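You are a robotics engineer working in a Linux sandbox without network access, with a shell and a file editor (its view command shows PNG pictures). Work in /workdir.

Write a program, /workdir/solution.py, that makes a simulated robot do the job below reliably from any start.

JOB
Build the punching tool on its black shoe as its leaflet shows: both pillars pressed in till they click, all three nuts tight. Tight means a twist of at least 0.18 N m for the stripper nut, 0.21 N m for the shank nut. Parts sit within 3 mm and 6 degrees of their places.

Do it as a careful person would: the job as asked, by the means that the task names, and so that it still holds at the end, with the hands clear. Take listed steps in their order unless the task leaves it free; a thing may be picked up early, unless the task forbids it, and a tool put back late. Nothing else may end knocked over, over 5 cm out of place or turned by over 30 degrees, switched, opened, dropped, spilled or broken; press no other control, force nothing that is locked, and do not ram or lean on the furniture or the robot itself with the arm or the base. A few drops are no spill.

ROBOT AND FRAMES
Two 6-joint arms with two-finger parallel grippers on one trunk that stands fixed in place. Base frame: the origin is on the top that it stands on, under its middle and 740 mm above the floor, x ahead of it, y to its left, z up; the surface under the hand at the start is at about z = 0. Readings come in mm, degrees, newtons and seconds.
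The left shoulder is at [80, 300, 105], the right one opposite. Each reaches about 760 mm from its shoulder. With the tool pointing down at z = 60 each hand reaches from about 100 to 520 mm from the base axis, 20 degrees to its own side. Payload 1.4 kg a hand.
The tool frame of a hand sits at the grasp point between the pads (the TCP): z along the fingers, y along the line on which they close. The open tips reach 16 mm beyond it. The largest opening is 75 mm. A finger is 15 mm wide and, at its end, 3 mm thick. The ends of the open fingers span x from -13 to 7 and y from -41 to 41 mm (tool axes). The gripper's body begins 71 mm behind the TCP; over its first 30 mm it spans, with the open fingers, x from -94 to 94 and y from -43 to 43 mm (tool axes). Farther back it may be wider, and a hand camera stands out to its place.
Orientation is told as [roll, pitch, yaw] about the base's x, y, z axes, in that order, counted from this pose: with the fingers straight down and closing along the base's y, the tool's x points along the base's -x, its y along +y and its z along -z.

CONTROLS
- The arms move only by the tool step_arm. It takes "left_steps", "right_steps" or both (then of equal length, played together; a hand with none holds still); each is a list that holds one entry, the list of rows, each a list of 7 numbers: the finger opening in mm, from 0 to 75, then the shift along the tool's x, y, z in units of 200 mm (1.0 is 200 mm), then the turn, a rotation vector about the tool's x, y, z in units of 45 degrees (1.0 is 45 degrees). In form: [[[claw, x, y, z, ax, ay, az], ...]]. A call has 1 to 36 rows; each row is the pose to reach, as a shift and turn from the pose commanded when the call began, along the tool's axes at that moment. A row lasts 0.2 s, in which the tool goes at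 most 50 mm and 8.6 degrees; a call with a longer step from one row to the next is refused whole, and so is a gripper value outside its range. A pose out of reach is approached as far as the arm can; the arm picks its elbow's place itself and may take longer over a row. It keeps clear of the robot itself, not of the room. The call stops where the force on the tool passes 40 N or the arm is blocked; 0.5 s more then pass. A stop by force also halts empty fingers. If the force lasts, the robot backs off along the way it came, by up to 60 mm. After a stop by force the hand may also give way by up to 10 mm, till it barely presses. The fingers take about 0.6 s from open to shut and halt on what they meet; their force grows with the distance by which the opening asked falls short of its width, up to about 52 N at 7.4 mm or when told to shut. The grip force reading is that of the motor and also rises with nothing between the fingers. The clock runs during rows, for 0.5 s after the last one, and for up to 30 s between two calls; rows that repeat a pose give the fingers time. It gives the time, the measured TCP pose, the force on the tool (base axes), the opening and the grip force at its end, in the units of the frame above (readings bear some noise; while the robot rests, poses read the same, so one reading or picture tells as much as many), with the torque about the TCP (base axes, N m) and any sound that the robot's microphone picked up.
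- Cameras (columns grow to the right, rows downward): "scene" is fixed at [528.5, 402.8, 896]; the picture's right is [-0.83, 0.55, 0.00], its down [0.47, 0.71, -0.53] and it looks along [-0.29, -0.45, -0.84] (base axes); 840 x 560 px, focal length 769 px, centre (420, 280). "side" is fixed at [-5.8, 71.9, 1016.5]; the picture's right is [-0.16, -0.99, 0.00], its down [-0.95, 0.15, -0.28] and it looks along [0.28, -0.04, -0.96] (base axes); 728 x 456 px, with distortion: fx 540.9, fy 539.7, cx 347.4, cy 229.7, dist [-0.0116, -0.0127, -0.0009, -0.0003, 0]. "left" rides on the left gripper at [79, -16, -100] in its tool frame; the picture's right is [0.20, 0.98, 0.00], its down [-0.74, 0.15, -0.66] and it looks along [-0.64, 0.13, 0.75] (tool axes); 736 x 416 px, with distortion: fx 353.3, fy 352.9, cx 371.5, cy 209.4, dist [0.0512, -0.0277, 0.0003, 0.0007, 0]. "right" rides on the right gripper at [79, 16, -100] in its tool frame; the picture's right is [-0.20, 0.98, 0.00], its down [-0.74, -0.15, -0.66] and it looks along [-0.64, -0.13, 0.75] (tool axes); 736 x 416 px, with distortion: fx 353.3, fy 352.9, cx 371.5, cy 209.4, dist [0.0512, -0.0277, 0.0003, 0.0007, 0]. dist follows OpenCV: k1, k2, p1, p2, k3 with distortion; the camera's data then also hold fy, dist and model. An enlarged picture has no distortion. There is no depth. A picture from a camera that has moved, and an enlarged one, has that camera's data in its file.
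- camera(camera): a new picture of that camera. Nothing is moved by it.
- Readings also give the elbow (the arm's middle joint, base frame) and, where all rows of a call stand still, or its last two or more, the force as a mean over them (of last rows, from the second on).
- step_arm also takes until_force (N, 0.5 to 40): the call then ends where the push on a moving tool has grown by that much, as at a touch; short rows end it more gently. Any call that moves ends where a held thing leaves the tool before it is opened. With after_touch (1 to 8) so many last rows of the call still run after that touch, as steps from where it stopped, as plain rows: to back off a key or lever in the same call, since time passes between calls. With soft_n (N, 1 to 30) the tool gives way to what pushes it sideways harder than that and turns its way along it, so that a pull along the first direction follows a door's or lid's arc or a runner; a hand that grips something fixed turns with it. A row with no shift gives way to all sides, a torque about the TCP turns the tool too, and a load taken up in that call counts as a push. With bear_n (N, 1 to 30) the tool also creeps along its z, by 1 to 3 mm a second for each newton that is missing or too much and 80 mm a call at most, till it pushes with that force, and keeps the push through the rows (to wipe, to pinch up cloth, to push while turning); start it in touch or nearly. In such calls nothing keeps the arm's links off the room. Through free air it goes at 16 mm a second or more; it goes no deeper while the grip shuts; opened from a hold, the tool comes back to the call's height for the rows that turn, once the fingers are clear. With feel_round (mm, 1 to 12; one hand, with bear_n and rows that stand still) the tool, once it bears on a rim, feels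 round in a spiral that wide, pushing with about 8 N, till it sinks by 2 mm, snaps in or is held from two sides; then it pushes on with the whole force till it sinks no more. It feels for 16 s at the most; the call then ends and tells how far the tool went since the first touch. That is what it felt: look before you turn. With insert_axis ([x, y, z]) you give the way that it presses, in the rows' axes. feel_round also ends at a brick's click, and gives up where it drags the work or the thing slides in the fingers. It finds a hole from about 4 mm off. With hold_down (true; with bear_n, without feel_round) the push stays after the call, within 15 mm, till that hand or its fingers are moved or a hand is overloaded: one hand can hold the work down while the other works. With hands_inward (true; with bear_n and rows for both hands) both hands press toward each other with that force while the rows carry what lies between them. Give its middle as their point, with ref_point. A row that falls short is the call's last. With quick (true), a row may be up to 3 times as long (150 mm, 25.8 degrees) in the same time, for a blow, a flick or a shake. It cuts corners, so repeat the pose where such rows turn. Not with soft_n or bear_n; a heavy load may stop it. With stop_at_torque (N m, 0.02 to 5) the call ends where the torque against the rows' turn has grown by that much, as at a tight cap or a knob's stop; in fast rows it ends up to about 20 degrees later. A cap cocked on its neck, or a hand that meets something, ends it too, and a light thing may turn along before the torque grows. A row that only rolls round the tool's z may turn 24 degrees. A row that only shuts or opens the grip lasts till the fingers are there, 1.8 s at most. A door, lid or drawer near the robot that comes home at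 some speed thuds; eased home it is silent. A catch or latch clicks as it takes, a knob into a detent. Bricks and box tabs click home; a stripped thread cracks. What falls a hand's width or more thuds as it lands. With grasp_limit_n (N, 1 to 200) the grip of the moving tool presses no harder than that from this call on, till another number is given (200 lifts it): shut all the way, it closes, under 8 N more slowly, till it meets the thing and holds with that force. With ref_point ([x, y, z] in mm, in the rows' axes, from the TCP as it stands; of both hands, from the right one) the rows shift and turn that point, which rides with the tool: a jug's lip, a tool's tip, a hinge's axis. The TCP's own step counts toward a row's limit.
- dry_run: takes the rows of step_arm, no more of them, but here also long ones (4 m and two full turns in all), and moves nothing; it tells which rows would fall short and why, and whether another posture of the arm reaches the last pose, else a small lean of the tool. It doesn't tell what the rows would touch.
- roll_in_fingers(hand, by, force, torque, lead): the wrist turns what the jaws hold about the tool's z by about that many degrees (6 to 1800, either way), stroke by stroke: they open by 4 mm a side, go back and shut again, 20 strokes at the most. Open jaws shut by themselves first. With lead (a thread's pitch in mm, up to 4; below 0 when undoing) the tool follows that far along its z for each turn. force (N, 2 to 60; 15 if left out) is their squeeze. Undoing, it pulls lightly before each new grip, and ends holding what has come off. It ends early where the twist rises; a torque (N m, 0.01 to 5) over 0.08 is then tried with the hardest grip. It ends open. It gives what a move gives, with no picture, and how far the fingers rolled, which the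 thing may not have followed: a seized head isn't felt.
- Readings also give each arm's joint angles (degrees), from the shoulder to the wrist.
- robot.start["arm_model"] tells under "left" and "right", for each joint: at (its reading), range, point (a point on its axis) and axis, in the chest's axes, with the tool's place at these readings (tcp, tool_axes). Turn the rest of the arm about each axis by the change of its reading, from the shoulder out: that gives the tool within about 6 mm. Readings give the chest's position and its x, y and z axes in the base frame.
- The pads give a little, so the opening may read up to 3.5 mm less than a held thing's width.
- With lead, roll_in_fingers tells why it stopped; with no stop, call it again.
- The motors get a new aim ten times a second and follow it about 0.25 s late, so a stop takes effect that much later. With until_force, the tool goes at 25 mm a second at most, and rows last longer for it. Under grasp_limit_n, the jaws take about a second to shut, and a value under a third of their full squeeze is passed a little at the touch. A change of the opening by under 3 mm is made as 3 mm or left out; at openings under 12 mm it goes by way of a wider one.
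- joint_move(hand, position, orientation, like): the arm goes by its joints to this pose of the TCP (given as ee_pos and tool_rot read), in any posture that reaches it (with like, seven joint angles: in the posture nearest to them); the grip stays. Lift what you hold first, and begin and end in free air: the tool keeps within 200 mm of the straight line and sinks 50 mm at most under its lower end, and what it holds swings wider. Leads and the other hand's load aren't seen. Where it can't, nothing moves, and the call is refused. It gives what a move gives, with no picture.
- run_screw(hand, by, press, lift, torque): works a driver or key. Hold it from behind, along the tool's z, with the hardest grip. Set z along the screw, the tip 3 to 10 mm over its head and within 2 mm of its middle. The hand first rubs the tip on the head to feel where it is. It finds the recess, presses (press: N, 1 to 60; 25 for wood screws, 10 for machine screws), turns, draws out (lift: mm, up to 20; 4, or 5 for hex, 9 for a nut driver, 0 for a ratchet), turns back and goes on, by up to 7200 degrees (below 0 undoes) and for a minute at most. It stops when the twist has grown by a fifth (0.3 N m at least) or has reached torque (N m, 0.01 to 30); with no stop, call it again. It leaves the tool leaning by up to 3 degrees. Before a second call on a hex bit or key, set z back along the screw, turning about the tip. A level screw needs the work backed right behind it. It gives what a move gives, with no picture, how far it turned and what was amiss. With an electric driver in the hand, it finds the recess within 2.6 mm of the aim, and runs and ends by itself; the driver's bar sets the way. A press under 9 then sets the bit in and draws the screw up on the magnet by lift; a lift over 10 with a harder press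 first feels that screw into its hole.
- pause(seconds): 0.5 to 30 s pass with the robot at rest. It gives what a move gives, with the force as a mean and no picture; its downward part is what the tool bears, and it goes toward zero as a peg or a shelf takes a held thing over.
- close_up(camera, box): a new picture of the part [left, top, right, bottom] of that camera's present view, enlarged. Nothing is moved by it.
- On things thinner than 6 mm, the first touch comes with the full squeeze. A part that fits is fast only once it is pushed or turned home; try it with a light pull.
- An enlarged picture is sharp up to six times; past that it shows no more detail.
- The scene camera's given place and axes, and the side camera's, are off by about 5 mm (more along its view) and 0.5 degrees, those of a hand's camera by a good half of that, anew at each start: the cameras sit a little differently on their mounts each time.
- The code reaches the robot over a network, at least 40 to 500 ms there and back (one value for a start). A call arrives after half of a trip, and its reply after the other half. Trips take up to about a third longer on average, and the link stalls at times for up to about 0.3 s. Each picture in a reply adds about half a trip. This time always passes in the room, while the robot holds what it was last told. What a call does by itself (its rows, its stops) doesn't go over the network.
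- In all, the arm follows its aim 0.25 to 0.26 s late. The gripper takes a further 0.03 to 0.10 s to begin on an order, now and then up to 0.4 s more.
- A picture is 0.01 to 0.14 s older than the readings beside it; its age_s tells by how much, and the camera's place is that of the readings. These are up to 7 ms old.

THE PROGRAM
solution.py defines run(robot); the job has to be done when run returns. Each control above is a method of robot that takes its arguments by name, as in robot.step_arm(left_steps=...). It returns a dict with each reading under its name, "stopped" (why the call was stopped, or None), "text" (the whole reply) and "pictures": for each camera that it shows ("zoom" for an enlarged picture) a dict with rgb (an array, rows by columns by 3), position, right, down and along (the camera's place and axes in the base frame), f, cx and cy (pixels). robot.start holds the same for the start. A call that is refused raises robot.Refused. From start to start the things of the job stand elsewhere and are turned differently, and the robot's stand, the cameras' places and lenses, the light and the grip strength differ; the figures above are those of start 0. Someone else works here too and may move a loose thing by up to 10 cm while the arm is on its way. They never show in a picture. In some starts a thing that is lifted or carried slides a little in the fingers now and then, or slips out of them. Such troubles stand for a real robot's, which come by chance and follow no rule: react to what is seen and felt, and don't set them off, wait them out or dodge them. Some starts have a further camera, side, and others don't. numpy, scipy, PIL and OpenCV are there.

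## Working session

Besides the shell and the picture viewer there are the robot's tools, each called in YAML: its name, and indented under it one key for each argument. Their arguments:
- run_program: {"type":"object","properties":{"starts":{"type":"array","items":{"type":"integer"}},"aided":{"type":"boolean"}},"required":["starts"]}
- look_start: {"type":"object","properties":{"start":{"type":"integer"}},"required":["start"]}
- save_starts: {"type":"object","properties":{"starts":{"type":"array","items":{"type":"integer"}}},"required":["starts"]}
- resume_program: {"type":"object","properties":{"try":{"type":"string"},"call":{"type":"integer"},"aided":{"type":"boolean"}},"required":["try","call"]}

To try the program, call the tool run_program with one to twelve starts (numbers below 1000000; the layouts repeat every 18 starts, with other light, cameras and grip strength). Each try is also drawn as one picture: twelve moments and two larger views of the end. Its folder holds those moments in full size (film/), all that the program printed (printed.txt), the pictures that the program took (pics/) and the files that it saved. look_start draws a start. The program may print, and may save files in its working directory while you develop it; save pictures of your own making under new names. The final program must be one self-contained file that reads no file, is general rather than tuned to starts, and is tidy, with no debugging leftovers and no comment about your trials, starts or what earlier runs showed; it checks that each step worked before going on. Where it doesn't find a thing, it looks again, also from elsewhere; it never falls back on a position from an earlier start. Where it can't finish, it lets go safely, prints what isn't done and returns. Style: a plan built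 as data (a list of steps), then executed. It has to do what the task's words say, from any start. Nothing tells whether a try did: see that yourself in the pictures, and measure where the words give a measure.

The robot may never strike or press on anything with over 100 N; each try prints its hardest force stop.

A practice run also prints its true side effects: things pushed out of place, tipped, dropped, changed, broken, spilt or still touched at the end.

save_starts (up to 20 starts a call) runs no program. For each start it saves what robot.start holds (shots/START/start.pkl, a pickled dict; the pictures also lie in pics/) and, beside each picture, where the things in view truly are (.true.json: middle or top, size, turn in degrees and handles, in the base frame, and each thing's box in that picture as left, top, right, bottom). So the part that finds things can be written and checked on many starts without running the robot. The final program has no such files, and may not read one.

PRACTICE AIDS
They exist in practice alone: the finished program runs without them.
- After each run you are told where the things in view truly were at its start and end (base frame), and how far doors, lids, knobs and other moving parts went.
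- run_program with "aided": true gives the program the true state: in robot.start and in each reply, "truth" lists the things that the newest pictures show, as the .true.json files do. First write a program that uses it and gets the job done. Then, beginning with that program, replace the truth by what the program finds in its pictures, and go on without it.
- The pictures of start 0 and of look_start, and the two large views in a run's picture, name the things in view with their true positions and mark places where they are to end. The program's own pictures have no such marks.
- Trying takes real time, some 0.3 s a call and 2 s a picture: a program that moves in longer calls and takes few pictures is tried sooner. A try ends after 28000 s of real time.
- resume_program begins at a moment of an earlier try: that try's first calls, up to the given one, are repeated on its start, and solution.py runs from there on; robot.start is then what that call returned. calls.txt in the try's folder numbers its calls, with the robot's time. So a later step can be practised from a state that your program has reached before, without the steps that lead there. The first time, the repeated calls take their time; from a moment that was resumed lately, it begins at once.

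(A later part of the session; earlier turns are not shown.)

```bash
cd /workdir; ls; ls runs | tail -15; cat runs/066_start155/printed.txt; ls runs/066_start155/pics; wc -l src/*.py solution.py
```

```text
__pycache__
dev
keep
mont.py
pics
runs
shots
solution.py
src
start0
063_start150
063_start151
063_start152
063_start153
065_start145
066_start154
066_start155
066_start156
066_start157
066_start158
066_start159
066_start160
066_start161
066_start162
066_start163
find the shoe: attempt to get argmin of an empty sequence
find the shoe: attempt to get argmin of an empty sequence
find the shoe: attempt to get argmin of an empty sequence
find the shoe: attempt to get argmin of an empty sequence
find the shoe: attempt to get argmin of an empty sequence
find the shoe: attempt to get argmin of an empty sequence
find the shoe: attempt to get argmin of an empty sequence
find the shoe: attempt to get argmin of an empty sequence
Not done: find the shoe; find the parts; set the die into the shoe; lay the stripper bar on the studs; put on the first stripper nut; tighten the first stripper nut; put on the second stripper nut; tighten the second stripper nut; stand the first pillar in its bore; press the first pillar till it clicks; stand the second pillar in its bore; press the second pillar till it clicks; slip the first spring over its pillar; slip the second spring over its pillar; slide the punch plate onto the pillars; drop the punch through the plate; put on the shank nut; tighten the shank nut; take the hands clear
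000_left.json
000_left.png
000_right.json
000_right.png
000_scene.json
000_scene.png
000_side.json
000_side.png
001_zoom.json
001_zoom.png
004_zoom.json
004_zoom.png
008_zoom.json
008_zoom.png
009_zoom.json
009_zoom.png
010_zoom.json
010_zoom.png
011_zoom.json
011_zoom.png
014_zoom.json
014_zoom.png
015_zoom.json
015_zoom.png
017_zoom.json
017_zoom.png
018_zoom.json
018_zoom.png
019_zoom.json
019_zoom.png
020_zoom.json
020_zoom.png
023_zoom.json
023_zoom.png
025_zoom.json
025_zoom.png
026_zoom.json
026_zoom.png
027_zoom.json
027_zoom.png
028_zoom.json
028_zoom.png
029_zoom.json
029_zoom.png
033_zoom.json
033_zoom.png
034_zoom.json
034_zoom.png
035_zoom.json
035_zoom.png
036_zoom.json
036_zoom.png
037_zoom.json
037_zoom.png
038_zoom.json
038_zoom.png
042_zoom.json
042_zoom.png
043_zoom.json
043_zoom.png
044_zoom.json
044_zoom.png
045_zoom.json
045_zoom.png
046_zoom.json
046_zoom.png
047_zoom.json
047_zoom.png
051_zoom.json
051_zoom.png
052_zoom.json
052_zoom.png
053_zoom.json
053_zoom.png
054_zoom.json
054_zoom.png
055_zoom.json
055_zoom.png
056_zoom.json
056_zoom.png
060_zoom.json
060_zoom.png
061_zoom.json
061_zoom.png
062_zoom.json
062_zoom.png
063_zoom.json
063_zoom.png
064_zoom.json
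064_zoom.png
065_zoom.json
065_zoom.png
069_zoom.json
069_zoom.png
070_zoom.json
070_zoom.png
071_zoom.json
071_zoom.png
072_zoom.json
072_zoom.png
073_zoom.json
073_zoom.png
074_zoom.json
074_zoom.png
   154 src/a_geom.py
   111 src/b_shape.py
   151 src/c_parts.py
   238 src/d_view.py
   239 src/e_arm.py
    97 src/f_room.py
   480 src/g_cell.py
   275 src/gs_survey.py
    77 src/h_grasp.py
    91 src/i_route.py
   348 src/j_skills.py
   149 src/k_plan.py
  2410 solution.py
  4820 total
```

```bash
cd /workdir; cat src/g_cell.py
```

```text
# ---------------------------------------------------------------- the work place: moving and looking

# The share of its edges that a picture has to bear out: for a known thing, a new one, and one in another's place.
SEEN, SURE, PLAIN = .42, .54, .78
ZONE = (-50, 560, -530, 330)  # where parts may lie: from x, to x, from y, to y
POSE_NOISE = np.diag([.3, .3, .3, 8e-6, 8e-6, 8e-6])  # the covariance of a hand's pose that no calibration explains
PARKED = {'left': np.array([20, -45, 115, 70, 0, 0]) * DEG, 'right': np.array([-20, -45, 115, 70, 0, 0]) * DEG}


def about(point, step):
    """A step of six numbers along the base's axes, turning about a point."""
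    return shift(*point) @ nudge(step) @ shift(*-point)


def backed_off(tool, rise):
    """Where the hand waits before it goes in to a grasp: above it, and back along its fingers."""
    return shift(z=.4 * rise) @ tool @ shift(z=-.6 * rise)


def on_table(stance, x, y, yaw):
    return shift(x, y) @ turn('z', yaw) @ stance


def levelled(thing):
    """The pose nearest to the thing's own in which it rests on the table."""
    if thing.propped:
        return thing.pose
    stance = min(thing.kind.stances, key=lambda stance: abs(stance[2, 2] - thing.pose[2, 2]))
    heading = thing.pose[:3, 0 if abs(stance[2, 2]) > .9 else 2]
    pose = on_table(stance, 0, 0, np.arctan2(heading[1], heading[0]))
    return shift(*(thing.middle - Thing(thing.kind, pose).middle)[:2]) @ pose


def ways_to_rest(thing, sway):
    """Poses on the table that a thing may truly be in: turned by up to sway or reversed; if squat, any way round."""
    kind, pose = thing.kind, levelled(Thing(thing.kind, thing.pose))
    middle = Thing(kind, pose).middle
    if kind.round and kind.size[2] < 50:
        return [on_table(stance, *middle[:2], yaw * DEG)
                for stance in kind.stances for yaw in range(0, 360, 10 if stance is kind.lying else 360)]
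    poses = [pose]
    if kind.round and thing.on_its_side or kind.overturns:
        poses.append(pose @ about(kind.middle, [0, 0, 0, np.pi, 0, 0]))
    steps = int(sway * kind.size.max() / 5) * (thing.on_its_side or not kind.round)
    return [about(middle, [0, 0, 0, 0, 0, yaw]) @ levelled(Thing(kind, pose))
            for yaw in np.linspace(-sway, sway, 2 * steps + 1) * (steps > 0) for pose in poses]


@functools.cache
def skin(kind):
    """Points all over a part's surface, in its own frame."""
    marks = np.linspace(kind.middle - kind.size / 2, kind.middle + kind.size / 2, 11)
    points = np.stack(np.meshgrid(*marks.T), -1).reshape(-1, 3)[::2]
    return points[abs(kind.shape.distance(points)) < 1]


class Relief:
    """The heights of the low things on the table, on which a part may come to rest."""

    def __init__(self, things):
        self.chart = np.zeros((ZONE[3] // 2 - ZONE[2] // 2, ZONE[1] // 2 - ZONE[0] // 2), np.float32)
        for thing in things:
            low, high = thing.corners.min(0), thing.corners.max(0)
            if high[2] < 135:
                points = np.mgrid[low[0]:high[0]:2, low[1]:high[1]:2, high[2]:low[2]:-1].reshape(3, -1).T
                points = points[gaps(points, 0., [thing]) < .5]
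                np.maximum.at(self.chart, self.cells(points), points[:, 2])

    def cells(self, points):
        return cells_of(points[..., :2] - ZONE[::2], 2, self.chart)

    def rough_lift(self, kind, places):
        """About how far a part is lifted that has its middle at these places and rests on something; else 0."""
        near = cv2.dilate(self.chart, np.ones((int(kind.size.max() / 2),) * 2)).clip(0, SHOE_TOP / 2)
        return np.maximum(self.chart, near)[self.cells(places)]

    def drape(self, kind, pose, slides):
        """Moves a part from a pose on the table by each of the slides, and lays it on whatever is there.

        Yields each pose in which it then leans, with its slides, which now also go upward.
        """
        middle, lies = Thing(kind, pose).middle, abs(pose[2, 2]) < .9
        points = carry(pose, skin(kind))
        points = points[points[:, 2] < middle[2]]
        needs = self.chart[self.cells(points + slides[:, None])] - points[:, 2].astype(np.float32)
        slides, needs = slides[needs.max(1) > 3], needs[needs.max(1) > 3]
        along = unit(pose[:3, 2 * lies] * [1, 1, 0])
        ranges = [[way * step * k for k in range(-int(.65 / step), int(.65 / step) + 1)]
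                  for way in (along, np.cross(UP, along))[:2 - lies] for step in [8 / np.ptp(points @ way)]]
        slopes = np.array([sum(pair) for pair in itertools.product(*ranges)])
        lifts = (needs[:, None] - (slopes @ (points - middle).T).astype(np.float32)).max(2)
        best = np.argmin(lifts + norm(slopes, axis=1), 1)
        for k in np.unique(best):
            yield (shift(*middle) @ swing(UP, UP - slopes[k]) @ shift(*-middle) @ pose,
                   slides[best == k] + lifts[best == k, k, None] * UP)


def open_table(view, things, height=2.):
    """A chart, in cells of 5 pixels, of where the view is free of the robot and these things down to this height."""
    rows, columns = np.mgrid[2:view.size[1]:5, 2:view.size[0]:5]
    rays = np.c_[(np.c_[columns.ravel(), rows.ravel()] - view.centre) / view.f, np.ones(rows.size)]
    points = rays * ((height - view.pose[2, 3]) / np.minimum(rays @ view.pose[2, :3], -.2))[:, None]
    screens = [(thing.kind.shape, inv(view.pose) @ thing.pose, 2.) for thing in things]
    return np.pad(view.shows(points, screens, 0).reshape(rows.shape), 1)


def patch_miss(view, thing, free):
    """By what share a thing's outline and the patch of its colour under it differ, where the view is free."""
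    def filled(cells):
        chart = np.zeros(free.shape, np.uint8)
        return (cv2.fillConvexPoly(chart, cv2.convexHull(cells.astype(np.int32)), 1) if len(cells) else chart) > 0

    ahead = view.outline(thing.kind.shape, inv(view.pose) @ thing.pose, whole=True)[1]
    inside = filled(np.c_[cells_of(view.project(ahead), 5, free)[::-1]])
    coloured = free & (np.pad(view.has_colour(thing.kind.colour, 1)[3:-1:5, 3:-1:5], 1) > 0)
    patches = cv2.connectedComponents(cv2.dilate(coloured.astype(np.uint8), None))[1]
    patch = filled(np.argwhere(coloured & np.isin(patches, patches[inside & coloured]))[:, ::-1])
    return (free & (inside ^ patch)).sum() / (inside | patch).sum()


def off_colour(view, pixels, colour):
    """Whether the view within this outline belies a black or steel part, by being coloured or, for steel, dark."""
    tints = view.tints()[cells_of(.7 * pixels + .3 * pixels.mean(0), 1, view.image)]
    coloured = np.mean(norm(tints[:, 1:], axis=1) > norm(WOOD) / 2)
    if colour is STEEL:
        return coloured > .85 or np.median(tints[:, 0]) < BLACK[0] / 2
    return colour is BLACK and coloured > .3


def boss_on_top(view, pose, screens):
    """How well the view shows a boss on a plate that seems to lie upside down at this pose."""
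    flipped = inv(view.pose) @ pose @ shift(z=16) @ turn('x', np.pi)
    sighting = Sighting(view, boss_shape(), screens, lambda x: flipped @ shift(*x))
    fit([sighting], np.zeros(3), [2, 2, 2], 4)
    return sighting.support if sighting.count > 15 else .5


class Cell:
    """The robot and what is known of the things round it."""

    def __init__(self, robot):
        self.robot, self.rng = robot, np.random.default_rng(0)
        self.arms = [Arm(robot, name) for name in SHOULDERS]
        self.cameras = [FixedCamera(robot, name) for name in ('side', 'scene') if name in robot.start['pictures']]
        self.anchor = None  # the shoe's place, as a mean over many views
        self.things = [Thing(POLE, np.eye(4))] + [Thing(FOOT, shift(*at[:2])) for at in SHOULDERS.values()]
        self.shoe_in_doubt = False
        self.seats = []  # the seats on the shoe that are now to be filled
        self.tried = []  # arm and tilt of each grasp since a part was last seated; they are not repeated for ever
        self.last_seen = None  # where the part that has gone missing was
        self.fences = {SIDE_FENCE: shift(y=-490), BACKDROP: shift(x=400), UNSEEN: np.eye(4)}  # the arms keep out

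    def all_of(self, kind):
        return [thing for thing in self.things if thing.kind is kind]

    def fitted(self, kind=None):
        return [thing for thing in self.things if thing.seat is not None and kind in (None, thing.kind)]

    def loose(self):
        return [thing for thing in self.things if thing.kind.grips and thing.seat is None]

    def all_but(self, thing):
        fences = [Thing(kind, pose) for kind, pose in self.fences.items()]
        return [other for other in self.things if other is not thing] + fences

    def lose(self, thing):
        """Forgets a part that is not where it was thought to be, so that it is looked for."""
        self.things.remove(thing)
        self.last_seen = thing.middle

    @property
    def shoe(self):
        return self.all_of(SHOE)[0]

    @property
    def clicked(self):
        """Whether something has snapped in since a part was last picked up."""
        return any('snap' in arm.heard for arm in self.arms)

    def other(self, arm):
        return self.arms[arm is self.arms[0]]

    def move_thing(self, thing, pose):
        """Sets a thing's pose; what is fitted on the shoe goes along with it."""
        thing.pose = pose
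        for part in self.fitted() if thing.kind is SHOE else ():
            part.pose = pose @ part.seat

    # ------------------------------------------------------------ moving

    def room(self, arm, opening):
        """Gives a function that tells for joint angles how far the arm is from everything, its ends too."""
        things = self.all_but(arm.held)
        load = arm.held and (arm.held.kind, arm.hold)
        other = self.other(arm)
        far, far_radii = body_balls(other, other.joints, 75)
        far, far_radii = far[far_radii > 12], far_radii[far_radii > 12]

        def room(q):
            centres, radii = body_balls(arm, q, opening, load=load)
            gap = np.minimum(gaps(centres, radii, things), centres[..., 2] - radii).min(-1)
            big = radii > 8
            apart = norm(centres[..., big, None, :] - far, axis=-1) - radii[big, None] - far_radii
            return np.min([gap, apart.min((-1, -2)) - 15, 3 * arm.spare(q) / DEG], 0)
        return room

    def travel(self, arm, goal, opening=None):
        """Takes the arm through free air to these joint angles."""
        opening = arm.opening if opening is None else opening
        room = self.room(arm, arm.width if arm.held else max(opening, arm.width))
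        for _ in range(8):
            if not arm.spare(goal) > 0:
                break
            with contextlib.suppress(Barred):
                return arm.follow(find_way(arm, goal, room, self.rng), 30. if arm.held else 42., opening)
        raise Barred(f'the {arm.name} arm cannot get to where it is needed')

    def retreat(self, arm):
        """Draws the hand straight out from between things."""
        for _ in range(5):
            if self.room(arm, arm.width)(arm.joints[None])[0] < 10 and arm.tool[2, 3] < 200:
                arm.draw_off(shift(z=20) @ arm.tool if arm.held else backed_off(arm.tool, 25), 10)

    def park(self, arm):
        if abs(arm.joints - PARKED[arm.name]).max() > 5 * DEG:
            arm.barred = arm.barred[norm(arm.barred - PARKED[arm.name], axis=1) > 8 * DEG]
            self.travel(arm, PARKED[arm.name])

    # ------------------------------------------------------------ looking

    def snap(self, camera, points=None, margin=0.):
        """A close-up of the points, or the whole view, from an arm's camera or from a fixed one."""
        box = [0, 0, *camera.lens.size.tolist()]
        if points is not None:
            box = camera.lens.box_round(carry(inv(camera.eye), points), margin)
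        view = View(self.robot.close_up(camera=camera.name, box=box)['pictures']['zoom'])
        camera.locate(view)
        if points is None:
            camera.lens.greys.append(view.grey)
        else:
            view.grey = np.median(camera.lens.greys, 0)
        view.screens = [screen for arm in self.arms for screen in arm.screens(view.pose)]
        return view

    def screens(self, view, thing):
        """The other things that may hide a part of this one."""
        eye, back = view.pose[:3, 3], inv(view.pose)
        way = unit(thing.middle - eye)
        return [(other.kind.shape, back @ other.pose, .5) for other in self.things if other is not thing
                and norm(np.cross(other.middle - eye, way)) < (norm(other.kind.size) + norm(thing.kind.size)) / 2]

    def match(self, views, thing, spread, search, pose=None):
        """Fits a thing (the shoe with all that is on it) to the views: its pose, covariance and support."""
        pose = thing.pose if pose is None else pose
        pivot, sightings = Thing(thing.kind, pose).middle, []
        group = [(thing, pose)] + [(part, pose @ part.seat) for part in self.fitted() if thing.kind is SHOE]
        for view, (part, at) in itertools.product(views, group):
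            sightings.append(Sighting(view, part.kind.shape, self.screens(view, part),
                                      lambda x, at=at, back=inv(view.pose): back @ about(pivot, x) @ at))
        reaches = NARROW if max(search, spread[2]) < 7 else WIDE if search else (16., 12., 9., *WIDE)
        x, covariance = fit(sightings, np.zeros(6), spread, search, reaches)
        support = sum(s.support * s.count for s in sightings) / max(sum(s.count for s in sightings), 30)
        if thing.kind.grips or thing.kind is RACK:  # the edge of something else must not pass for the whole
            support = min(support, sightings[0].even_support(.25 if thing.kind.grips else .1))
        return about(pivot, x) @ pose, covariance, support

    def likely_rests(self, view, thing, doubt):
        """A few rough poses for each way in which a thing may rest within doubt mm, each with whether it is propped."""
        kind, back, screens = thing.kind, inv(view.pose), self.screens(view, thing)
        steps = np.arange(-doubt, doubt + .1, 1.5)
        level = np.stack(np.meshgrid(steps, steps, 0.), -1).reshape(-1, 3)
        scale = max(2, round(1.3 * view.f / norm(thing.middle - view.pose[:3, 3])))
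        relief = Relief(other for other in self.things if kind.grips and other is not thing
                        and gaps(thing.middle[None], doubt + kind.size.max() / 2, [other])[0] < 0)
        ways, starts = [], collections.defaultdict(list)
        for flat in ways_to_rest(thing, doubt / 50):
            ways.append((flat, level))
            if kind.size[2] < 50 or thing.on_its_side:
                ways += relief.drape(kind, flat, level)
            for lean in (-.22, .22) if kind is PILLAR and thing.on_its_side else ():  # on a part not yet found
                ways.append((about(Thing(kind, flat).middle, np.r_[0, 0, 0, lean * np.cross(UP, flat[:3, 2])]) @ flat,
                             level + abs(lean) * kind.middle))
        if thing.propped and kind.round and kind.size[2] < 50:  # tipped into a hole or a corner
            ways += [(on_table(turn('y', tip * DEG) @ shift(*-kind.middle), *thing.middle[:2], yaw * DEG),
                      level + thing.middle[2] * UP)
                     for tip in (30, 55, 125, 150)[:2 + 2 * kind.overturns] for yaw in range(0, 360, 15)]
        for pose, slides in ways:
            centre = slides[np.argsort(slides[:, 2], kind='stable')[len(slides) // 2]]
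            _, points, normals = view.outline(kind.shape, back @ shift(*centre) @ pose, screens)
            pixels = view.project(points[::2] + ((slides - centre) @ back[:3, :3].T)[:, None])
            scores = view.edge_score(pixels, normals[::2], scale).sum(1) / (len(points) + 40)
            starts[centre[2] > 0, int(2.2 * pose[2, 2])] += [
                (scores[k], shift(*slides[k]) @ pose, centre[2] > 0) for k in np.argsort(-scores)[:3]]
        return [start[1:] for way in starts.values() for start in sorted(way, key=lambda start: -start[0])[:5]]

    def in_the_solid(self, part):
        """Whether a part would stick in the shoe or in what is fitted, other than on the way to its seat."""
        if any(norm((self.shoe.pose @ seat)[:2, 3] - part.middle[:2]) < 8 for seat in self.seats):
            return False
        return any((gaps(carry(one.pose, skin(one.kind)), 0., [other]) < -5.5).sum() > 2
                   for solid in [self.shoe, *self.fitted()] for one, other in ((part, solid), (solid, part)))

    def refine(self, view, thing, pose, propped, search=0.):
        """Fits a resting thing from a rough pose: its support, its pose and whether it is propped."""
        spread = [3, 3, 2.5, .07, .07, .05] if propped else [3, 3, .8, .012, .012, .05]
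        pose, _, support = self.match([view], thing, spread, search, pose)
        fitted, screens = Thing(thing.kind, pose), self.screens(view, thing)
        shown, whole = (view.outline(thing.kind.shape, inv(view.pose) @ pose, screens, whole)[1] for whole in (0, 1))
        support *= min(1, len(shown) / len(whole) / .4)
        flat = Thing(thing.kind, levelled(fitted))
        raised = fitted.middle[2] - flat.middle[2]
        if thing.kind.colour is YELLOW and support > SEEN - .08:  # a spring's coils have edges for almost any outline
            free = open_table(view, set(self.things) - {thing}, fitted.middle[2] if propped else 2.)
            support += .08 - patch_miss(view, fitted, free)
        if thing.kind.grips and support > SEEN - .08:
            support -= .2 * off_colour(view, view.project(shown), thing.kind.colour) + .3 * self.in_the_solid(fitted)
        if thing.kind.overturns and pose[2, 2] < -.5:
            support += .08 - (max(0, boss_on_top(view, pose, screens) - .25) if thing.kind is PLATE else 0)
        return support, pose, propped and (raised > 4 or angle_between(pose[:3, 2], flat.pose[:3, 2]) > .12)

    def settle(self, view, thing, doubt):
        """The best fit of a thing that is known within doubt mm; its known pose and the bare table are favoured."""
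        fits = [(self.refine(view, thing, *rest), -.08 * rest[1]) for rest in self.likely_rests(view, thing, doubt)]
        fits += [(self.refine(view, thing, levelled(thing), thing.propped, search), thing.trust - .08 * thing.propped)
                 for search in (0, 6)]
        return max(fits, key=lambda pair: pair[0][0] + pair[1])[0]

    def look_at(self, arm, thing, doubt, enough=SEEN):
        """Measures anew where a thing rests, which is known within doubt mm. Tells whether it is there."""
        support, pose, propped = self.settle(self.snap(arm, thing.corners, doubt + 4), thing, doubt)
        others = [other for other in self.things if other is not thing and other.seat is None
                  and other.kind not in (SHOE, RACK if thing.kind is PUNCH else PUNCH)
                  and (support < PLAIN or other.kind is thing.kind or not other.kind.grips)]
        fitted = Thing(thing.kind, pose)
        if norm(fitted.middle - thing.middle) > 8 or angle_between(pose[:3, 2], thing.pose[:3, 2]) > .15:
            enough = SURE
        there = support > enough + .06 * (propped and not thing.trust) and not fitted.overlaps(others)
        if there:
            thing.propped, thing.trust = propped, np.clip((support - SEEN) / 3, .01, .1)
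            self.move_thing(thing, pose)
        return there

    def look_round(self, arm, thing, points):
        """Measures a part's neighbours that are near these points, from where the hand has just seen the part."""
        for other in self.loose() + self.all_of(RACK):
            if other is not thing and gaps(points, 0., [other]).min() < 14:
                self.look_at(arm, other, 6, SURE)

    def find_shoe(self, view):
        """Measures the shoe as this hand sees it now; the arm's errors make that differ a little from its anchor."""
        self.move_thing(self.shoe, self.anchor)
        spread = [5, 5, 4, .02, .02, .02]
        rough = max((self.match([view], self.shoe, spread, search) for search in (6, 15)), key=lambda fit: fit[2])
        pose, covariance, support = self.match([view], self.shoe, np.divide(spread, 2), 0, rough[0])
        if support < SEEN:
            self.shoe_in_doubt = True
            raise Trouble('the shoe is not where it was')
        self.move_thing(self.shoe, pose)
        if np.trace(covariance[:3, :3]) < .2:
            self.anchor = self.anchor @ nudge(step_of(inv(self.anchor) @ pose) * [.3, .3, 0, 0, 0, .3])

    def follow_shoe(self, view):
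        """Corrects the shoe's place after a short move of the hand, from the little that it may see of it now."""
        pose, _, support = self.match([view], self.shoe, [.7, .7, .1, .001, .001, .002], 3)
        if support > SEEN:
            self.move_thing(self.shoe, pose)

    def seen_through(self, view, thing, pose):
        """How well the view shows those edges on the shoe that a part at this pose should hide."""
        back, others, hits = inv(view.pose), {self.shoe, *self.fitted()} - {thing}, [np.zeros(3)]
        for other in others:
            screens = [(part.kind.shape, back @ part.pose, .5) for part in others - {other}]
            sighting = Sighting(view, other.kind.shape, screens, lambda x, at=other.pose: back @ at @ shift(*x))
            x, _ = fit([sighting], np.zeros(3), [1, 1, 1])
            hidden = ~view.shows(sighting.outline(x)[1], [(thing.kind.shape, back @ pose, -1.)])
            hits += [sighting.hits[hidden]] if sighting.support else []
        return np.concatenate(hits).mean()

    def check_seat(self, arm, thing, lead_in, looks):
        """Tells whether it is now sure that a part is on its seat, or stuck above it and so loose again.

        One view may be unclear or mistake the height, so looks collects each one's evidence, rise and line of sight.
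        """
        view = self.snap(arm, np.vstack([self.shoe.corners, thing.corners]), 6)
        self.find_shoe(view)
        leans = [0] if thing.kind.round else np.array([0, -8, 8, -16, 16, -24, 24]) / thing.kind.size[0]
        starts = [thing.pose @ shift(z=rise) @ turn('y', lean)
                  for rise in range(0, lead_in + 6, 4) for lean in leans if abs(lean) * STUD_Y <= rise]
        fits = [self.match([view], thing, [.7, .7, 2, .015, .015, .015], 0, start) for start in starts]
        rises = np.array([pose[2, 3] - thing.pose[2, 3] for pose, _, _ in fits])
        rises[rises < 3.5] = 0
        best = np.argmax([support for _, _, support in fits] - .15 * (rises > 0))
        (pose, _, support), sight = fits[best], thing.middle - view.pose[:3, 3]
        alike = [evidence for evidence, rise, way in looks
                 if abs(rise - rises[best]) < 3.5 + rises[best] / 9 and angle_between(sight, way) > 20 * DEG]
        looks.append((support - max(.35, self.seen_through(view, thing, pose)), rises[best], sight))
        sure = looks[-1][0] + sum(alike) > .27 and (bool(alike) or not rises[best])
        if sure and rises[best]:
            thing.pose, thing.seat, thing.propped = pose, None, True
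        return sure

    def lookouts(self, arm, suits):
        """Joint angles, well clear of everything, at which the pose of the hand's camera suits."""
        q = self.rng.uniform(JOINT_LOW + 7 * DEG, JOINT_HIGH - 7 * DEG, (60000, 6)) * [.4, 1, 1, 1, .7, 1]
        q[:, 0] += -25 * DEG if arm.name == 'left' else 25 * DEG
        tools = forward(arm.base, q)
        keep = (tools[:, 2, 3] > 100) & (tools[:, 2, 2] < -.2) & (joint_room(q) > 6 * DEG)
        q = q[keep][suits(tools[keep] @ arm.mount)][:500]
        return q[self.room(arm, arm.width)(q) > 22] if len(q) else q

    def viewpoints(self, arm, point, near, far):
        """Joint angles at which the hand's camera has a point in plain view, from near to far mm away."""
        def suits(cameras):
            sight = point - cameras[:, :3, 3]
            ahead = np.einsum('nij,ni->nj', cameras[:, :3, :3], unit(sight))
            return ((near < norm(sight, axis=1)) & (norm(sight, axis=1) < far) & (unit(sight)[:, 2] < -.6)
                    & (ahead[:, 2] > .85) & (abs(ahead[:, 1] + .27) < .12))
        return self.lookouts(arm, suits)

    # ------------------------------------------------------------ calibrating

    def calibrate_mount(self, arm):
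        """Finds where the hand's camera truly sits, from the outlines of the fingers."""
        view = self.snap(arm)
        view.screens = []
        fingers = copy.copy(hand_shape(arm.width))
        fingers.hulls = []
        sighting = Sighting(view, fingers, (), lambda x: inv(arm.given_mount @ nudge(x)))
        fits = [(fit([sighting], [0, 0, ahead, 0, 0, 0], [4, 4, 4, .005, .005, .005], 12)[0], sighting.support)
                for ahead in range(-12, 13, 3)]
        x, support = max(fits, key=lambda pair: pair[1])
        if support < .7:
            raise Trouble(f'the {arm.name} camera does not see both fingers')
        arm.mount = arm.given_mount @ nudge(x)

    def calibrate(self, arm, records, count=7):
        """Looks at the shoe from several sides and works out the errors of the arm's readings."""
        choices = self.viewpoints(arm, self.shoe.middle, 190, 310)
        choices = choices[np.argsort(forward(arm.base, choices)[:, 2, 2])[:max(2 * count, len(choices) * 2 // 3)]]
        taken = [choices[np.argmin(norm(choices - arm.joints, axis=1))]]
        while len(taken) < count:
            taken.append(choices[np.argmax(norm((choices[:, None] - taken) * [2, 1, 1, 1.5, 1.5, .7], axis=2).min(1))])
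        known = len(records)
        while taken:
            try:
                self.travel(arm, taken.pop(int(np.argmin(abs(np.array(taken) - arm.joints).max(1)))))
            except NoWay:
                continue
            doubt = 40. if len(records) - known < 2 else 18.
            view = self.snap(arm, self.shoe.corners, doubt)
            pose, covariance, support = self.match([view], self.shoe, [doubt] * 3 + [.06] * 3, doubt)
            if support > .5:
                frame = inv(view.pose) @ shift(*Thing(SHOE, pose).middle)
                records.append((arm, arm.motors + arm.slack, inv(view.pose) @ pose, frame, covariance))
                self.solve_errors(records)
        if len(records) - known < count - 2:
            raise Trouble(f'the {arm.name} hand does not see the shoe')

    def solve_errors(self, records):
        """The errors of both arms and the shoe's place that explain the recorded sightings best."""
        def misses(x):
            shoe = on_table(SHOE.standing, *x[30:])
            out = [(x[:30] - np.tile(ERROR_USUAL, 2)) / np.tile(ERROR_SPREAD, 2), (x[30:] - start[30:]) / [15, 15, .1]]
            for arm, motors, seen, frame, covariance in records:
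                errors = x[:15] if arm is self.arms[0] else x[15:30]
                camera = forward(arm.base_for(errors), motors + arm.error(motors, errors)) @ arm.mount
                miss = step_of(inv(frame) @ inv(camera) @ shoe @ inv(seen) @ frame)
                out.append(np.linalg.solve(np.linalg.cholesky(covariance + POSE_NOISE), miss))
            return np.concatenate(out)

        pose = self.shoe.pose
        start = np.r_[self.arms[0].errors, self.arms[1].errors, pose[:2, 3], np.arctan2(pose[1, 0], pose[0, 0])]
        x = least_squares(misses, start, loss='soft_l1', f_scale=2., x_scale='jac', max_nfev=12).x
        self.arms[0].errors, self.arms[1].errors = x[:15], x[15:30]
        self.anchor = on_table(SHOE.standing, *x[30:])
        self.move_thing(self.shoe, self.anchor)
        for foot, arm in zip(self.all_of(FOOT), self.arms):
            foot.pose = shift(*arm.base[:2, 3])
```

```bash
cd /workdir; cat src/gs_survey.py; cat src/f_room.py
```

```text
# ---------------------------------------------------------------- finding the things

STOCK = {PLATE: 1, RACK: 1, PUNCH: 1, BAR: 1, NUT: 2, SPRING: 2, SHANK: 1, PILLAR: 2, DIE: 1}  # plainest first


def zone_grid(pitch):
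    x, y = np.mgrid[ZONE[0]:ZONE[1]:pitch, ZONE[2]:ZONE[3]:pitch].reshape(2, -1)
    return np.c_[x, y, 0 * x]


def plain_view(cell, lens, spots):
    """Which spots a camera sees from near enough, from well above and past the known things."""
    back, sight = inv(lens.pose), lens.pose[:3, 3] - spots
    screens = [(thing.kind.shape, back @ thing.pose, 10. if thing.kind.size[2] > 99 else 4.) for thing in cell.things]
    near = (norm(sight, axis=1) < 500) & (unit(sight)[:, 2] > .6)
    near[near] = lens.shows(carry(back, spots[near]), screens, border=45)
    return near


def hidden_spots(cell, pitch, views=()):
    """Places on the table and the shoe at which a part could lie without showing plainly in these views."""
    spots = zone_grid(pitch) + 10 * UP
    spots[gaps(spots, 0., cell.all_of(SHOE)) < 0, 2] += SHOE_TOP + 3
    spots = spots[gaps(spots, 0., cell.things) > 8]
    for view in views:
        spots = spots[~plain_view(cell, view, spots)]
    return spots


def scan(cell, spots):
    """Views from a tour on which the hands' cameras get to see these spots."""
    views = []
    for arm in cell.arms:
        own = spots[(spots[:, 1] > -30) == (arm.name == 'left')]

        def suits(cameras):
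            eyes, sights = cameras[:, :3, 3], cameras[:, :3, :3] @ unit(np.array([0, -.25, 1]))
            aims = eyes - sights * eyes[:, 2:] / sights[:, 2:].clip(None, -.1)
            return (eyes[:, 2] > 220) & (eyes[:, 2] < 420) & (sights[:, 2] < -.75) & (KDTree(own).query(aims)[0] < 60)

        if len(own) > 2:
            cell.park(cell.other(arm))
            stops = cell.lookouts(arm, suits)
            seen = np.array([plain_view(cell, arm.lens_at(q), own) for q in stops]).reshape(len(stops), len(own))
            while seen.sum(1).max(initial=0) > 2:
                best = np.argmax(seen.sum(1) / (3 + abs(stops - arm.joints).max(1)))
                with contextlib.suppress(NoWay):
                    cell.travel(arm, stops[best])
                    views.append(cell.snap(arm))
                    seen &= ~seen[best]
                seen[best] = False
    return views


def laid_out(kind, stance, places, grain, relief):
    """Poses of a thing at all headings on these places, or on the relief there, each with the slides that it takes."""
    sweep = (-.3, .3) if kind is LEAFLET else (0, 2 * np.pi if stance is kind.lying else 1e-3 if kind.round else np.pi)
    tiles = places // (60 * grain)
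    for tile, yaw in itertools.product(np.unique(tiles, axis=0), np.arange(*sweep, 4 * grain / kind.size.max())):
        group = places[(tiles == tile).all(1)]
        way = on_table(stance, *group.mean(0)[:2], yaw), group - group.mean(0)
        yield from relief.drape(kind, *way) if relief else [way]


def guesses(view, kind, stance, known, relief):
    """(score, pose) for places, beside the known things or else on their relief, where the view may show this kind."""
    back, grain = inv(view.pose), max(2., norm(kind.size) / 60)
    places = zone_grid(1.25 * grain)
    lifts = relief.rough_lift(kind, places) if relief else places[:, 2]
    ahead = carry(back, places + Thing(kind, stance).middle + lifts[:, None] * UP)
    keep = view.shows(ahead, border=0, whole=True) & (ahead[:, 2] < grain * view.f) & ((lifts > 0) == bool(relief))
    if not keep.any():
        return
    zoom = view.f / np.median(ahead[keep, 2])
    scale, coloured = max(1, round(grain * zoom)), view.has_colour(kind.colour, zoom)
    share = cv2.blur(coloured, (1 + int(kind.size.min() * zoom),) * 2)
    keep &= share[cells_of(view.project(ahead), 1, share)] > .25
    if not keep.any():
        return
    floors = np.arange(2, 100 if relief else 3, 23)
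    charts = np.array([open_table(view, known, floor) for floor in floors])

    def free(pixels, lifts):
        return charts[np.searchsorted(floors[:-1], lifts), *cells_of(pixels, 5, charts[0])]

    for pose, slides in laid_out(kind, stance, places[keep & free(view.project(ahead), lifts)], grain, relief):
        _, points, normals = view.outline(kind.shape, back @ pose, whole=True)
        if len(points) < 8:
            continue
        thin = 1 + len(points) // 70
        pixels = view.project(points[::thin] + (slides @ back[:3, :3].T)[:, None])
        shown = free(pixels, slides[:, 2:])
        inner = coloured[cells_of(.6 * pixels + .4 * pixels.mean(1, keepdims=True), 1, coloured)]
        edges, weight = view.edge_score(pixels, normals[::thin], scale) * shown, .25 + .75 * shown
        tint = (inner * shown).sum(1) / weight.sum(1)
        if kind.grips:
            left, right, front, rear = (edges[:, side].sum(1).clip(0) / weight[:, side].sum(1)
                                        for side in sides(pixels[0]))
            score = np.sqrt(np.minimum(left * right, front * rear) * tint)
        else:
            score = tint * edges.sum(1) / weight.sum(1)
        yield score.max(), shift(*slides[score.argmax()]) @ pose


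def best_guess(views, kind, known, upset=False, refused=()):
    """The thing of this kind that the views most likely show, apart from the known and the refused ones.

    An upset one may rest in any stance, and on other things.
    """
    ways = itertools.product(kind.stances, (None, Relief(known))) if upset and kind.grips else [(kind.usual, None)]
    found = [(*guess, bool(relief)) for stance, relief in ways for view in views
             for guess in guesses(view, kind, stance, known, relief)]
    for score, pose, propped in sorted(found, key=lambda guess: -guess[0]):
        thing = Thing(kind, pose)
        if score > (.28 if kind is SHOE else .15) and not thing.overlaps(known) and not any(
                other.kind is kind and norm(other.middle - thing.middle) < 12 for other in refused):
            thing.propped = propped
            return thing


def inspect(cell, thing, look=None, tries=2):
    """Takes a close look at a thing, if need be again from another side. Gives the arm that saw it, or None."""
    for arm in sorted(cell.arms, key=lambda arm: norm(thing.middle - arm.base[:3, 3])):
        cell.park(cell.other(arm))
        stops = cell.viewpoints(arm, thing.middle, 150, 330)
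        eyes = (forward(arm.base, stops) @ arm.mount)[:, :3, 3]
        points = carry(thing.pose, (thing.kind.shape.corners + thing.kind.middle) / 2)
        cost = abs(stops - arm.joints).max(1, initial=0) + norm(eyes - thing.middle, axis=1) / 80
        for other in cell.things:
            if other is not thing and norm(other.middle - thing.middle) < 200:
                own = carry(inv(other.pose), points)
                cost += [4 * other.kind.shape.hides(eye, own).mean() for eye in carry(inv(other.pose), eyes)]
        while tries and np.isfinite(cost).any():
            best = np.argmin(cost)
            with contextlib.suppress(NoWay):
                cell.travel(arm, stops[best])
                if look(arm) if look else cell.look_at(arm, thing, 16, SURE):
                    return arm
                tries -= 1
            cost[norm(eyes - eyes[best], axis=1) < 90] = np.inf
        if not tries:
            return None


def missing(cell):
    return [kind for kind, count in STOCK.items() for _ in range(count - len(cell.all_of(kind)))]


def verify(cell, thing, refused):
    """Keeps a guessed thing only if a close look bears it out."""
    if not inspect(cell, thing):
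        cell.things.remove(thing)
        refused.append(thing)


def pick_out(cell, views, upset, refused):
    """Guesses where the missing things are, also upset ones. The punch is looked for in its rack first."""
    fences = [Thing(kind, pose) for kind, pose in cell.fences.items() if kind in (WALL, NEXT_JOB)]
    for _ in range(4):
        new = []
        for kind in missing(cell):
            if kind is not PUNCH or any(other.kind is PUNCH for other in refused):
                thing = best_guess(views, kind, cell.things + fences, upset, refused)
                if thing:
                    new.append(thing)
                    cell.things.append(thing)
        for thing in sorted(new, key=lambda thing: thing.middle[1]):
            verify(cell, thing, refused)
        if PUNCH in missing(cell) and cell.all_of(RACK) and not any(other.kind is PUNCH for other in refused):
            cell.things.append(Thing(PUNCH, cell.all_of(RACK)[0].pose @ PUNCH.standing))
            verify(cell, cell.things[-1], refused)


def find_parts(cell):
    """Looks for whatever is missing: near where it was last seen, all over the table, and behind other things."""
    first = cell.last_seen is None
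    for upset in (not first, True):
        earlier, refused = [], []
        for pitch, reach in [(22, 150)] * (not first) + [(28, None), (14, None)]:
            if missing(cell):
                cell.fences[UNSEEN] = np.eye(4)
                spots = hidden_spots(cell, pitch, earlier)
                views = scan(cell, spots[norm(spots[:, :2] - cell.last_seen[:2], axis=1) < reach] if reach else spots)
                if first and not earlier:
                    place_fixtures(cell, views)
                pick_out(cell, views, upset, refused)
                earlier += views
    cell.fences.pop(UNSEEN, None)
    if missing(cell):
        raise Trouble(f'the {missing(cell)[0].name} is not found')
    edge = min(thing.middle[1] for thing in cell.things) - 150
    cell.fences[SIDE_FENCE] = shift(y=min(cell.fences[SIDE_FENCE][1, 3], edge))


def check_parts(cell):
    """Makes sure that all loose parts are where they are thought to be."""
    for thing in sorted(cell.loose(), key=lambda thing: thing.middle[1]):
        arm = inspect(cell, thing)
        if arm:
            cell.look_round(arm, thing, thing.corners)
        else:
            cell.lose(thing)
    if cell.last_seen is not None:
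        find_parts(cell)


def place_next_leaflet(cell, views):
    """Where the views show the leaflet of the next work place, the gap beside it is opened to the arms."""
    (x, y), fits = cell.all_of(LEAFLET)[0].pose[:2, 3], []
    for view, along in itertools.product(views, range(470, 780, 30)):
        trial = Thing(LEAFLET, shift(x + 10, y + along))
        pose, covariance, support = cell.match([view], trial, [30, 30, 1, 1e-3, 1e-3, .02], 30)
        if support > SURE and covariance[1, 1] < 4:
            fits.append(((support - .4) * len(view.outline(LEAFLET.shape, inv(view.pose) @ pose)[0]), pose))
    if fits:
        cell.things.append(Thing(LEAFLET, levelled(Thing(LEAFLET, max(fits, key=lambda fit: fit[0])[1]))))
        cell.fences[NEXT_JOB] = cell.things[-1].pose
        del cell.fences[BACKDROP]


def place_fixtures(cell, views):
    """Measures the camera pole and the leaflets as the hands see them."""
    for thing in cell.all_of(LEAFLET)[:1] + cell.all_of(POLE):
        thing.pose = cell.match(views, thing, [12, 12, 7, 1e-3, 1e-3, .02], 0)[0]
        thing.pose = levelled(thing)
    arm, (x, y) = cell.arms[0], cell.all_of(LEAFLET)[0].pose[:2, 3]
    cell.fences[WALL] = shift(x + LEAFLET.size[0])
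    if BACKDROP in cell.fences:
        place_next_leaflet(cell, views)
    for stop in cell.viewpoints(arm, np.array([x + 30, y + 420, 50]), 280, 440)[:5]:
        if BACKDROP in cell.fences:
            with contextlib.suppress(NoWay):
                cell.park(cell.other(arm))
                cell.travel(arm, stop)
                place_next_leaflet(cell, [cell.snap(arm)])


def find_landmark(cell, kind, known):
    """Looks for a large thing with the fixed cameras, and else with the hands'."""
    for look in (lambda: [cell.snap(camera) for camera in cell.cameras], lambda: scan(cell, hidden_spots(cell, 28))):
        thing = best_guess(look(), kind, known)
        if thing:
            return thing
    raise Trouble(f'the {kind.name} is not found')


def find_shoe_again(cell):
    """Looks for a shoe that is no longer where it was."""
    shoe = cell.shoe
    look = functools.partial(cell.look_at, thing=shoe, doubt=16, enough=(SEEN + SURE) / 2)
    if not inspect(cell, shoe, look, tries=3):
        found = find_landmark(cell, SHOE, [thing for thing in cell.all_but(shoe) if thing.seat is None
                                           and thing.kind not in cell.fences]).pose
        cell.move_thing(shoe, found if found[:3, 0] @ shoe.pose[:3, 0] > 0 else found @ turn('z', np.pi))
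        if not inspect(cell, shoe, look, tries=3):
            raise Trouble('the shoe is not found')
    cell.anchor, cell.shoe_in_doubt = levelled(shoe), False


def get_bearings(cell):
    """Finds the leaflet and the shoe, and learns on the shoe by how much the arms' readings are off."""
    cell.things = [thing for thing in cell.things if thing.kind in (POLE, FOOT)]
    for arm in cell.arms:
        cell.calibrate_mount(arm)
        cell.park(arm)
    for kind in (LEAFLET, SHOE):
        cell.things.append(find_landmark(cell, kind, cell.things))
    x = cell.all_of(LEAFLET)[0].pose[0, 3] - 15
    cell.fences.update({BACKDROP: shift(x), WALL: shift(x + LEAFLET.size[0])})
    records = []
    for arm in cell.arms:
        cell.calibrate(arm, records)
        cell.park(arm)


# ---------------------------------------------------------------- keeping clear of things

@functools.cache
def hand_balls(side, *openings):
    """Balls that fill the fingers at each of these openings, the gripper and its camera, in the tool frame."""
    finger = np.vstack([
        beads((4, 4, -10), (5, 1.4, 14.6), (-4.4, 1.4, 14.6), (-24, 1.4, -10), (-31, 1.4, -20), radius=1.4, pitch=5),
        beads((5, 6, -11), (5, 3.6, 2), (-14, 3.6, 2), (-25, 6, -11), radius=1.4, pitch=7),
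        beads((2, 6, -22), (-30, 6, -22), radius=5.5, pitch=9),
        beads((0, 9, -36), (-40, 9, -36), radius=8.5, pitch=12),
        beads((-3, 12, -54), (-62, 12, -54), radius=13, pitch=16)])
    finger = np.vstack([finger + [0, opening / 2, 0, 0] for opening in openings])
    eye = CAMERA_Y[side]
    body = [beads((-82, y, z), (-2, y, z), radius=18, pitch=20) for y in (-31, 0, 31) for z in (-74, -92)]
    return np.vstack([finger, finger * [1, -1, 1, 1], *body, [(84, eye, -107, 25)],
                      beads((-10, 0, -125), (70, eye, -115), radius=15, pitch=20),
                      beads((-44, 0, -120), (-44, 0, -166), radius=42, pitch=30)])


ARM_BALLS = [(1, beads((0, 0, 165), (0, 0, UPPER_ARM), radius=48, pitch=50)),
             (2, beads((-45, 0, 0), (FOREARM[0], 0, FOREARM[1]), radius=42, pitch=50)),
             (3, np.array([(0, 0, 45, 50), (-48, 0, WRIST, 36), (-72, 0, WRIST, 39)]))]


def load_balls(kind):
    """Balls that fill a part, in its own frame."""
    half = kind.size / 2
    if kind.round:
        radius = min(half[0], half[2])
        return beads((0, 0, radius / 2), (0, 0, 2 * kind.middle[2] - radius / 2), radius=half[0], pitch=8)
    edge = min(half[2], 8)
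    x, y = half[:2] - edge / 2
    return beads((x, y, edge), (-x, y, edge), (-x, -y, edge), (x, -y, edge), (x, y, edge), radius=edge, pitch=14)


def body_balls(arm, q, *openings, load=None):
    """Centres and radii of the balls that fill an arm at joint angles q; load is (kind, hold)."""
    frames = links(arm.base, q)
    groups = [(frames[k], balls) for k, balls in [(5, hand_balls(arm.name, *map(round, openings))), *ARM_BALLS]]
    if load:
        groups.append((frames[5] @ load[1], load_balls(load[0])))
    return (np.concatenate([carry(frame, balls[:, :3]) for frame, balls in groups], -2),
            np.concatenate([balls[:, 3] for _, balls in groups]))


def gaps(centres, radii, things, cap=30.):
    """For each ball its distance from the nearest of the things, up to cap."""
    radii = np.broadcast_to(radii, centres.shape[:-1])
    out = np.full(radii.shape, cap)
    flat, reach = centres.reshape(-1, 3), radii.max() + cap
    low, high = flat.min(0) - reach, flat.max(0) + reach
    for thing in things:
        corners = thing.corners
        first, last = corners.min(0), corners.max(0)
        if (first < high).all() and (last > low).all():
            near = (np.maximum(first - centres, centres - last).max(-1) < radii + cap)
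            gap = thing.kind.shape.distance(carry(inv(thing.pose), centres[near])) - radii[near]
            out[near] = np.minimum(out[near], gap)
    return out


def find_way(arm, goal, room, rng, margin=14.):
    """Joint angles to pass on the way to a goal so that room(path) keeps a margin, save near the ends."""
    start = arm.joints
    ends = room(np.array([start, goal])) - 1.5

    def clear(a, b):
        path = np.linspace(a, b, 3 + int(abs(b - a).max() / (2.2 * DEG)))
        need = np.minimum(margin, np.minimum(ends[0] + 2 * margin * abs(path - start).max(1),
                                             ends[1] + 2 * margin * abs(path - goal).max(1)))
        return all((room(path[k::3]) >= need[k::3]).all() for k in (1, 2, 0))

    if clear(start, goal):
        return [goal]
    trees = [[[start]], [[goal]]]
    for attempt in range(250):
        grown, other = trees[attempt % 2], trees[1 - attempt % 2]
        branch = grown[rng.integers(len(grown)) if attempt > 12 else 0]
        span = rng.uniform(.3, 1.) * (1 + attempt / 60)
        via = (branch[-1] + rng.uniform(0, .5) * (other[0][0] - branch[-1])
               + span * (np.array([0, -14, -6, 0, 0, 0]) + rng.normal(size=6) * [5, 7, 9, 12, 8, 10]) * DEG)
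        via = via.clip(JOINT_LOW + 6 * DEG, JOINT_HIGH - 6 * DEG)
        if not clear(branch[-1], via):
            continue
        grown.append(branch + [via])
        for twig in sorted(other, key=lambda twig: len(twig) + norm(twig[-1] - via))[:3]:
            if clear(via, twig[-1]):
                way = (grown[-1] + twig[::-1])[::1 if attempt % 2 == 0 else -1]
                for k in range(len(way) - 2, 0, -1):
                    if clear(way[k - 1], way[k + 1]):
                        del way[k]
                return way[1:]
    if margin > 10:
        return find_way(arm, goal, room, rng, margin / 2)
    raise NoWay('no clear way for the arm')
```

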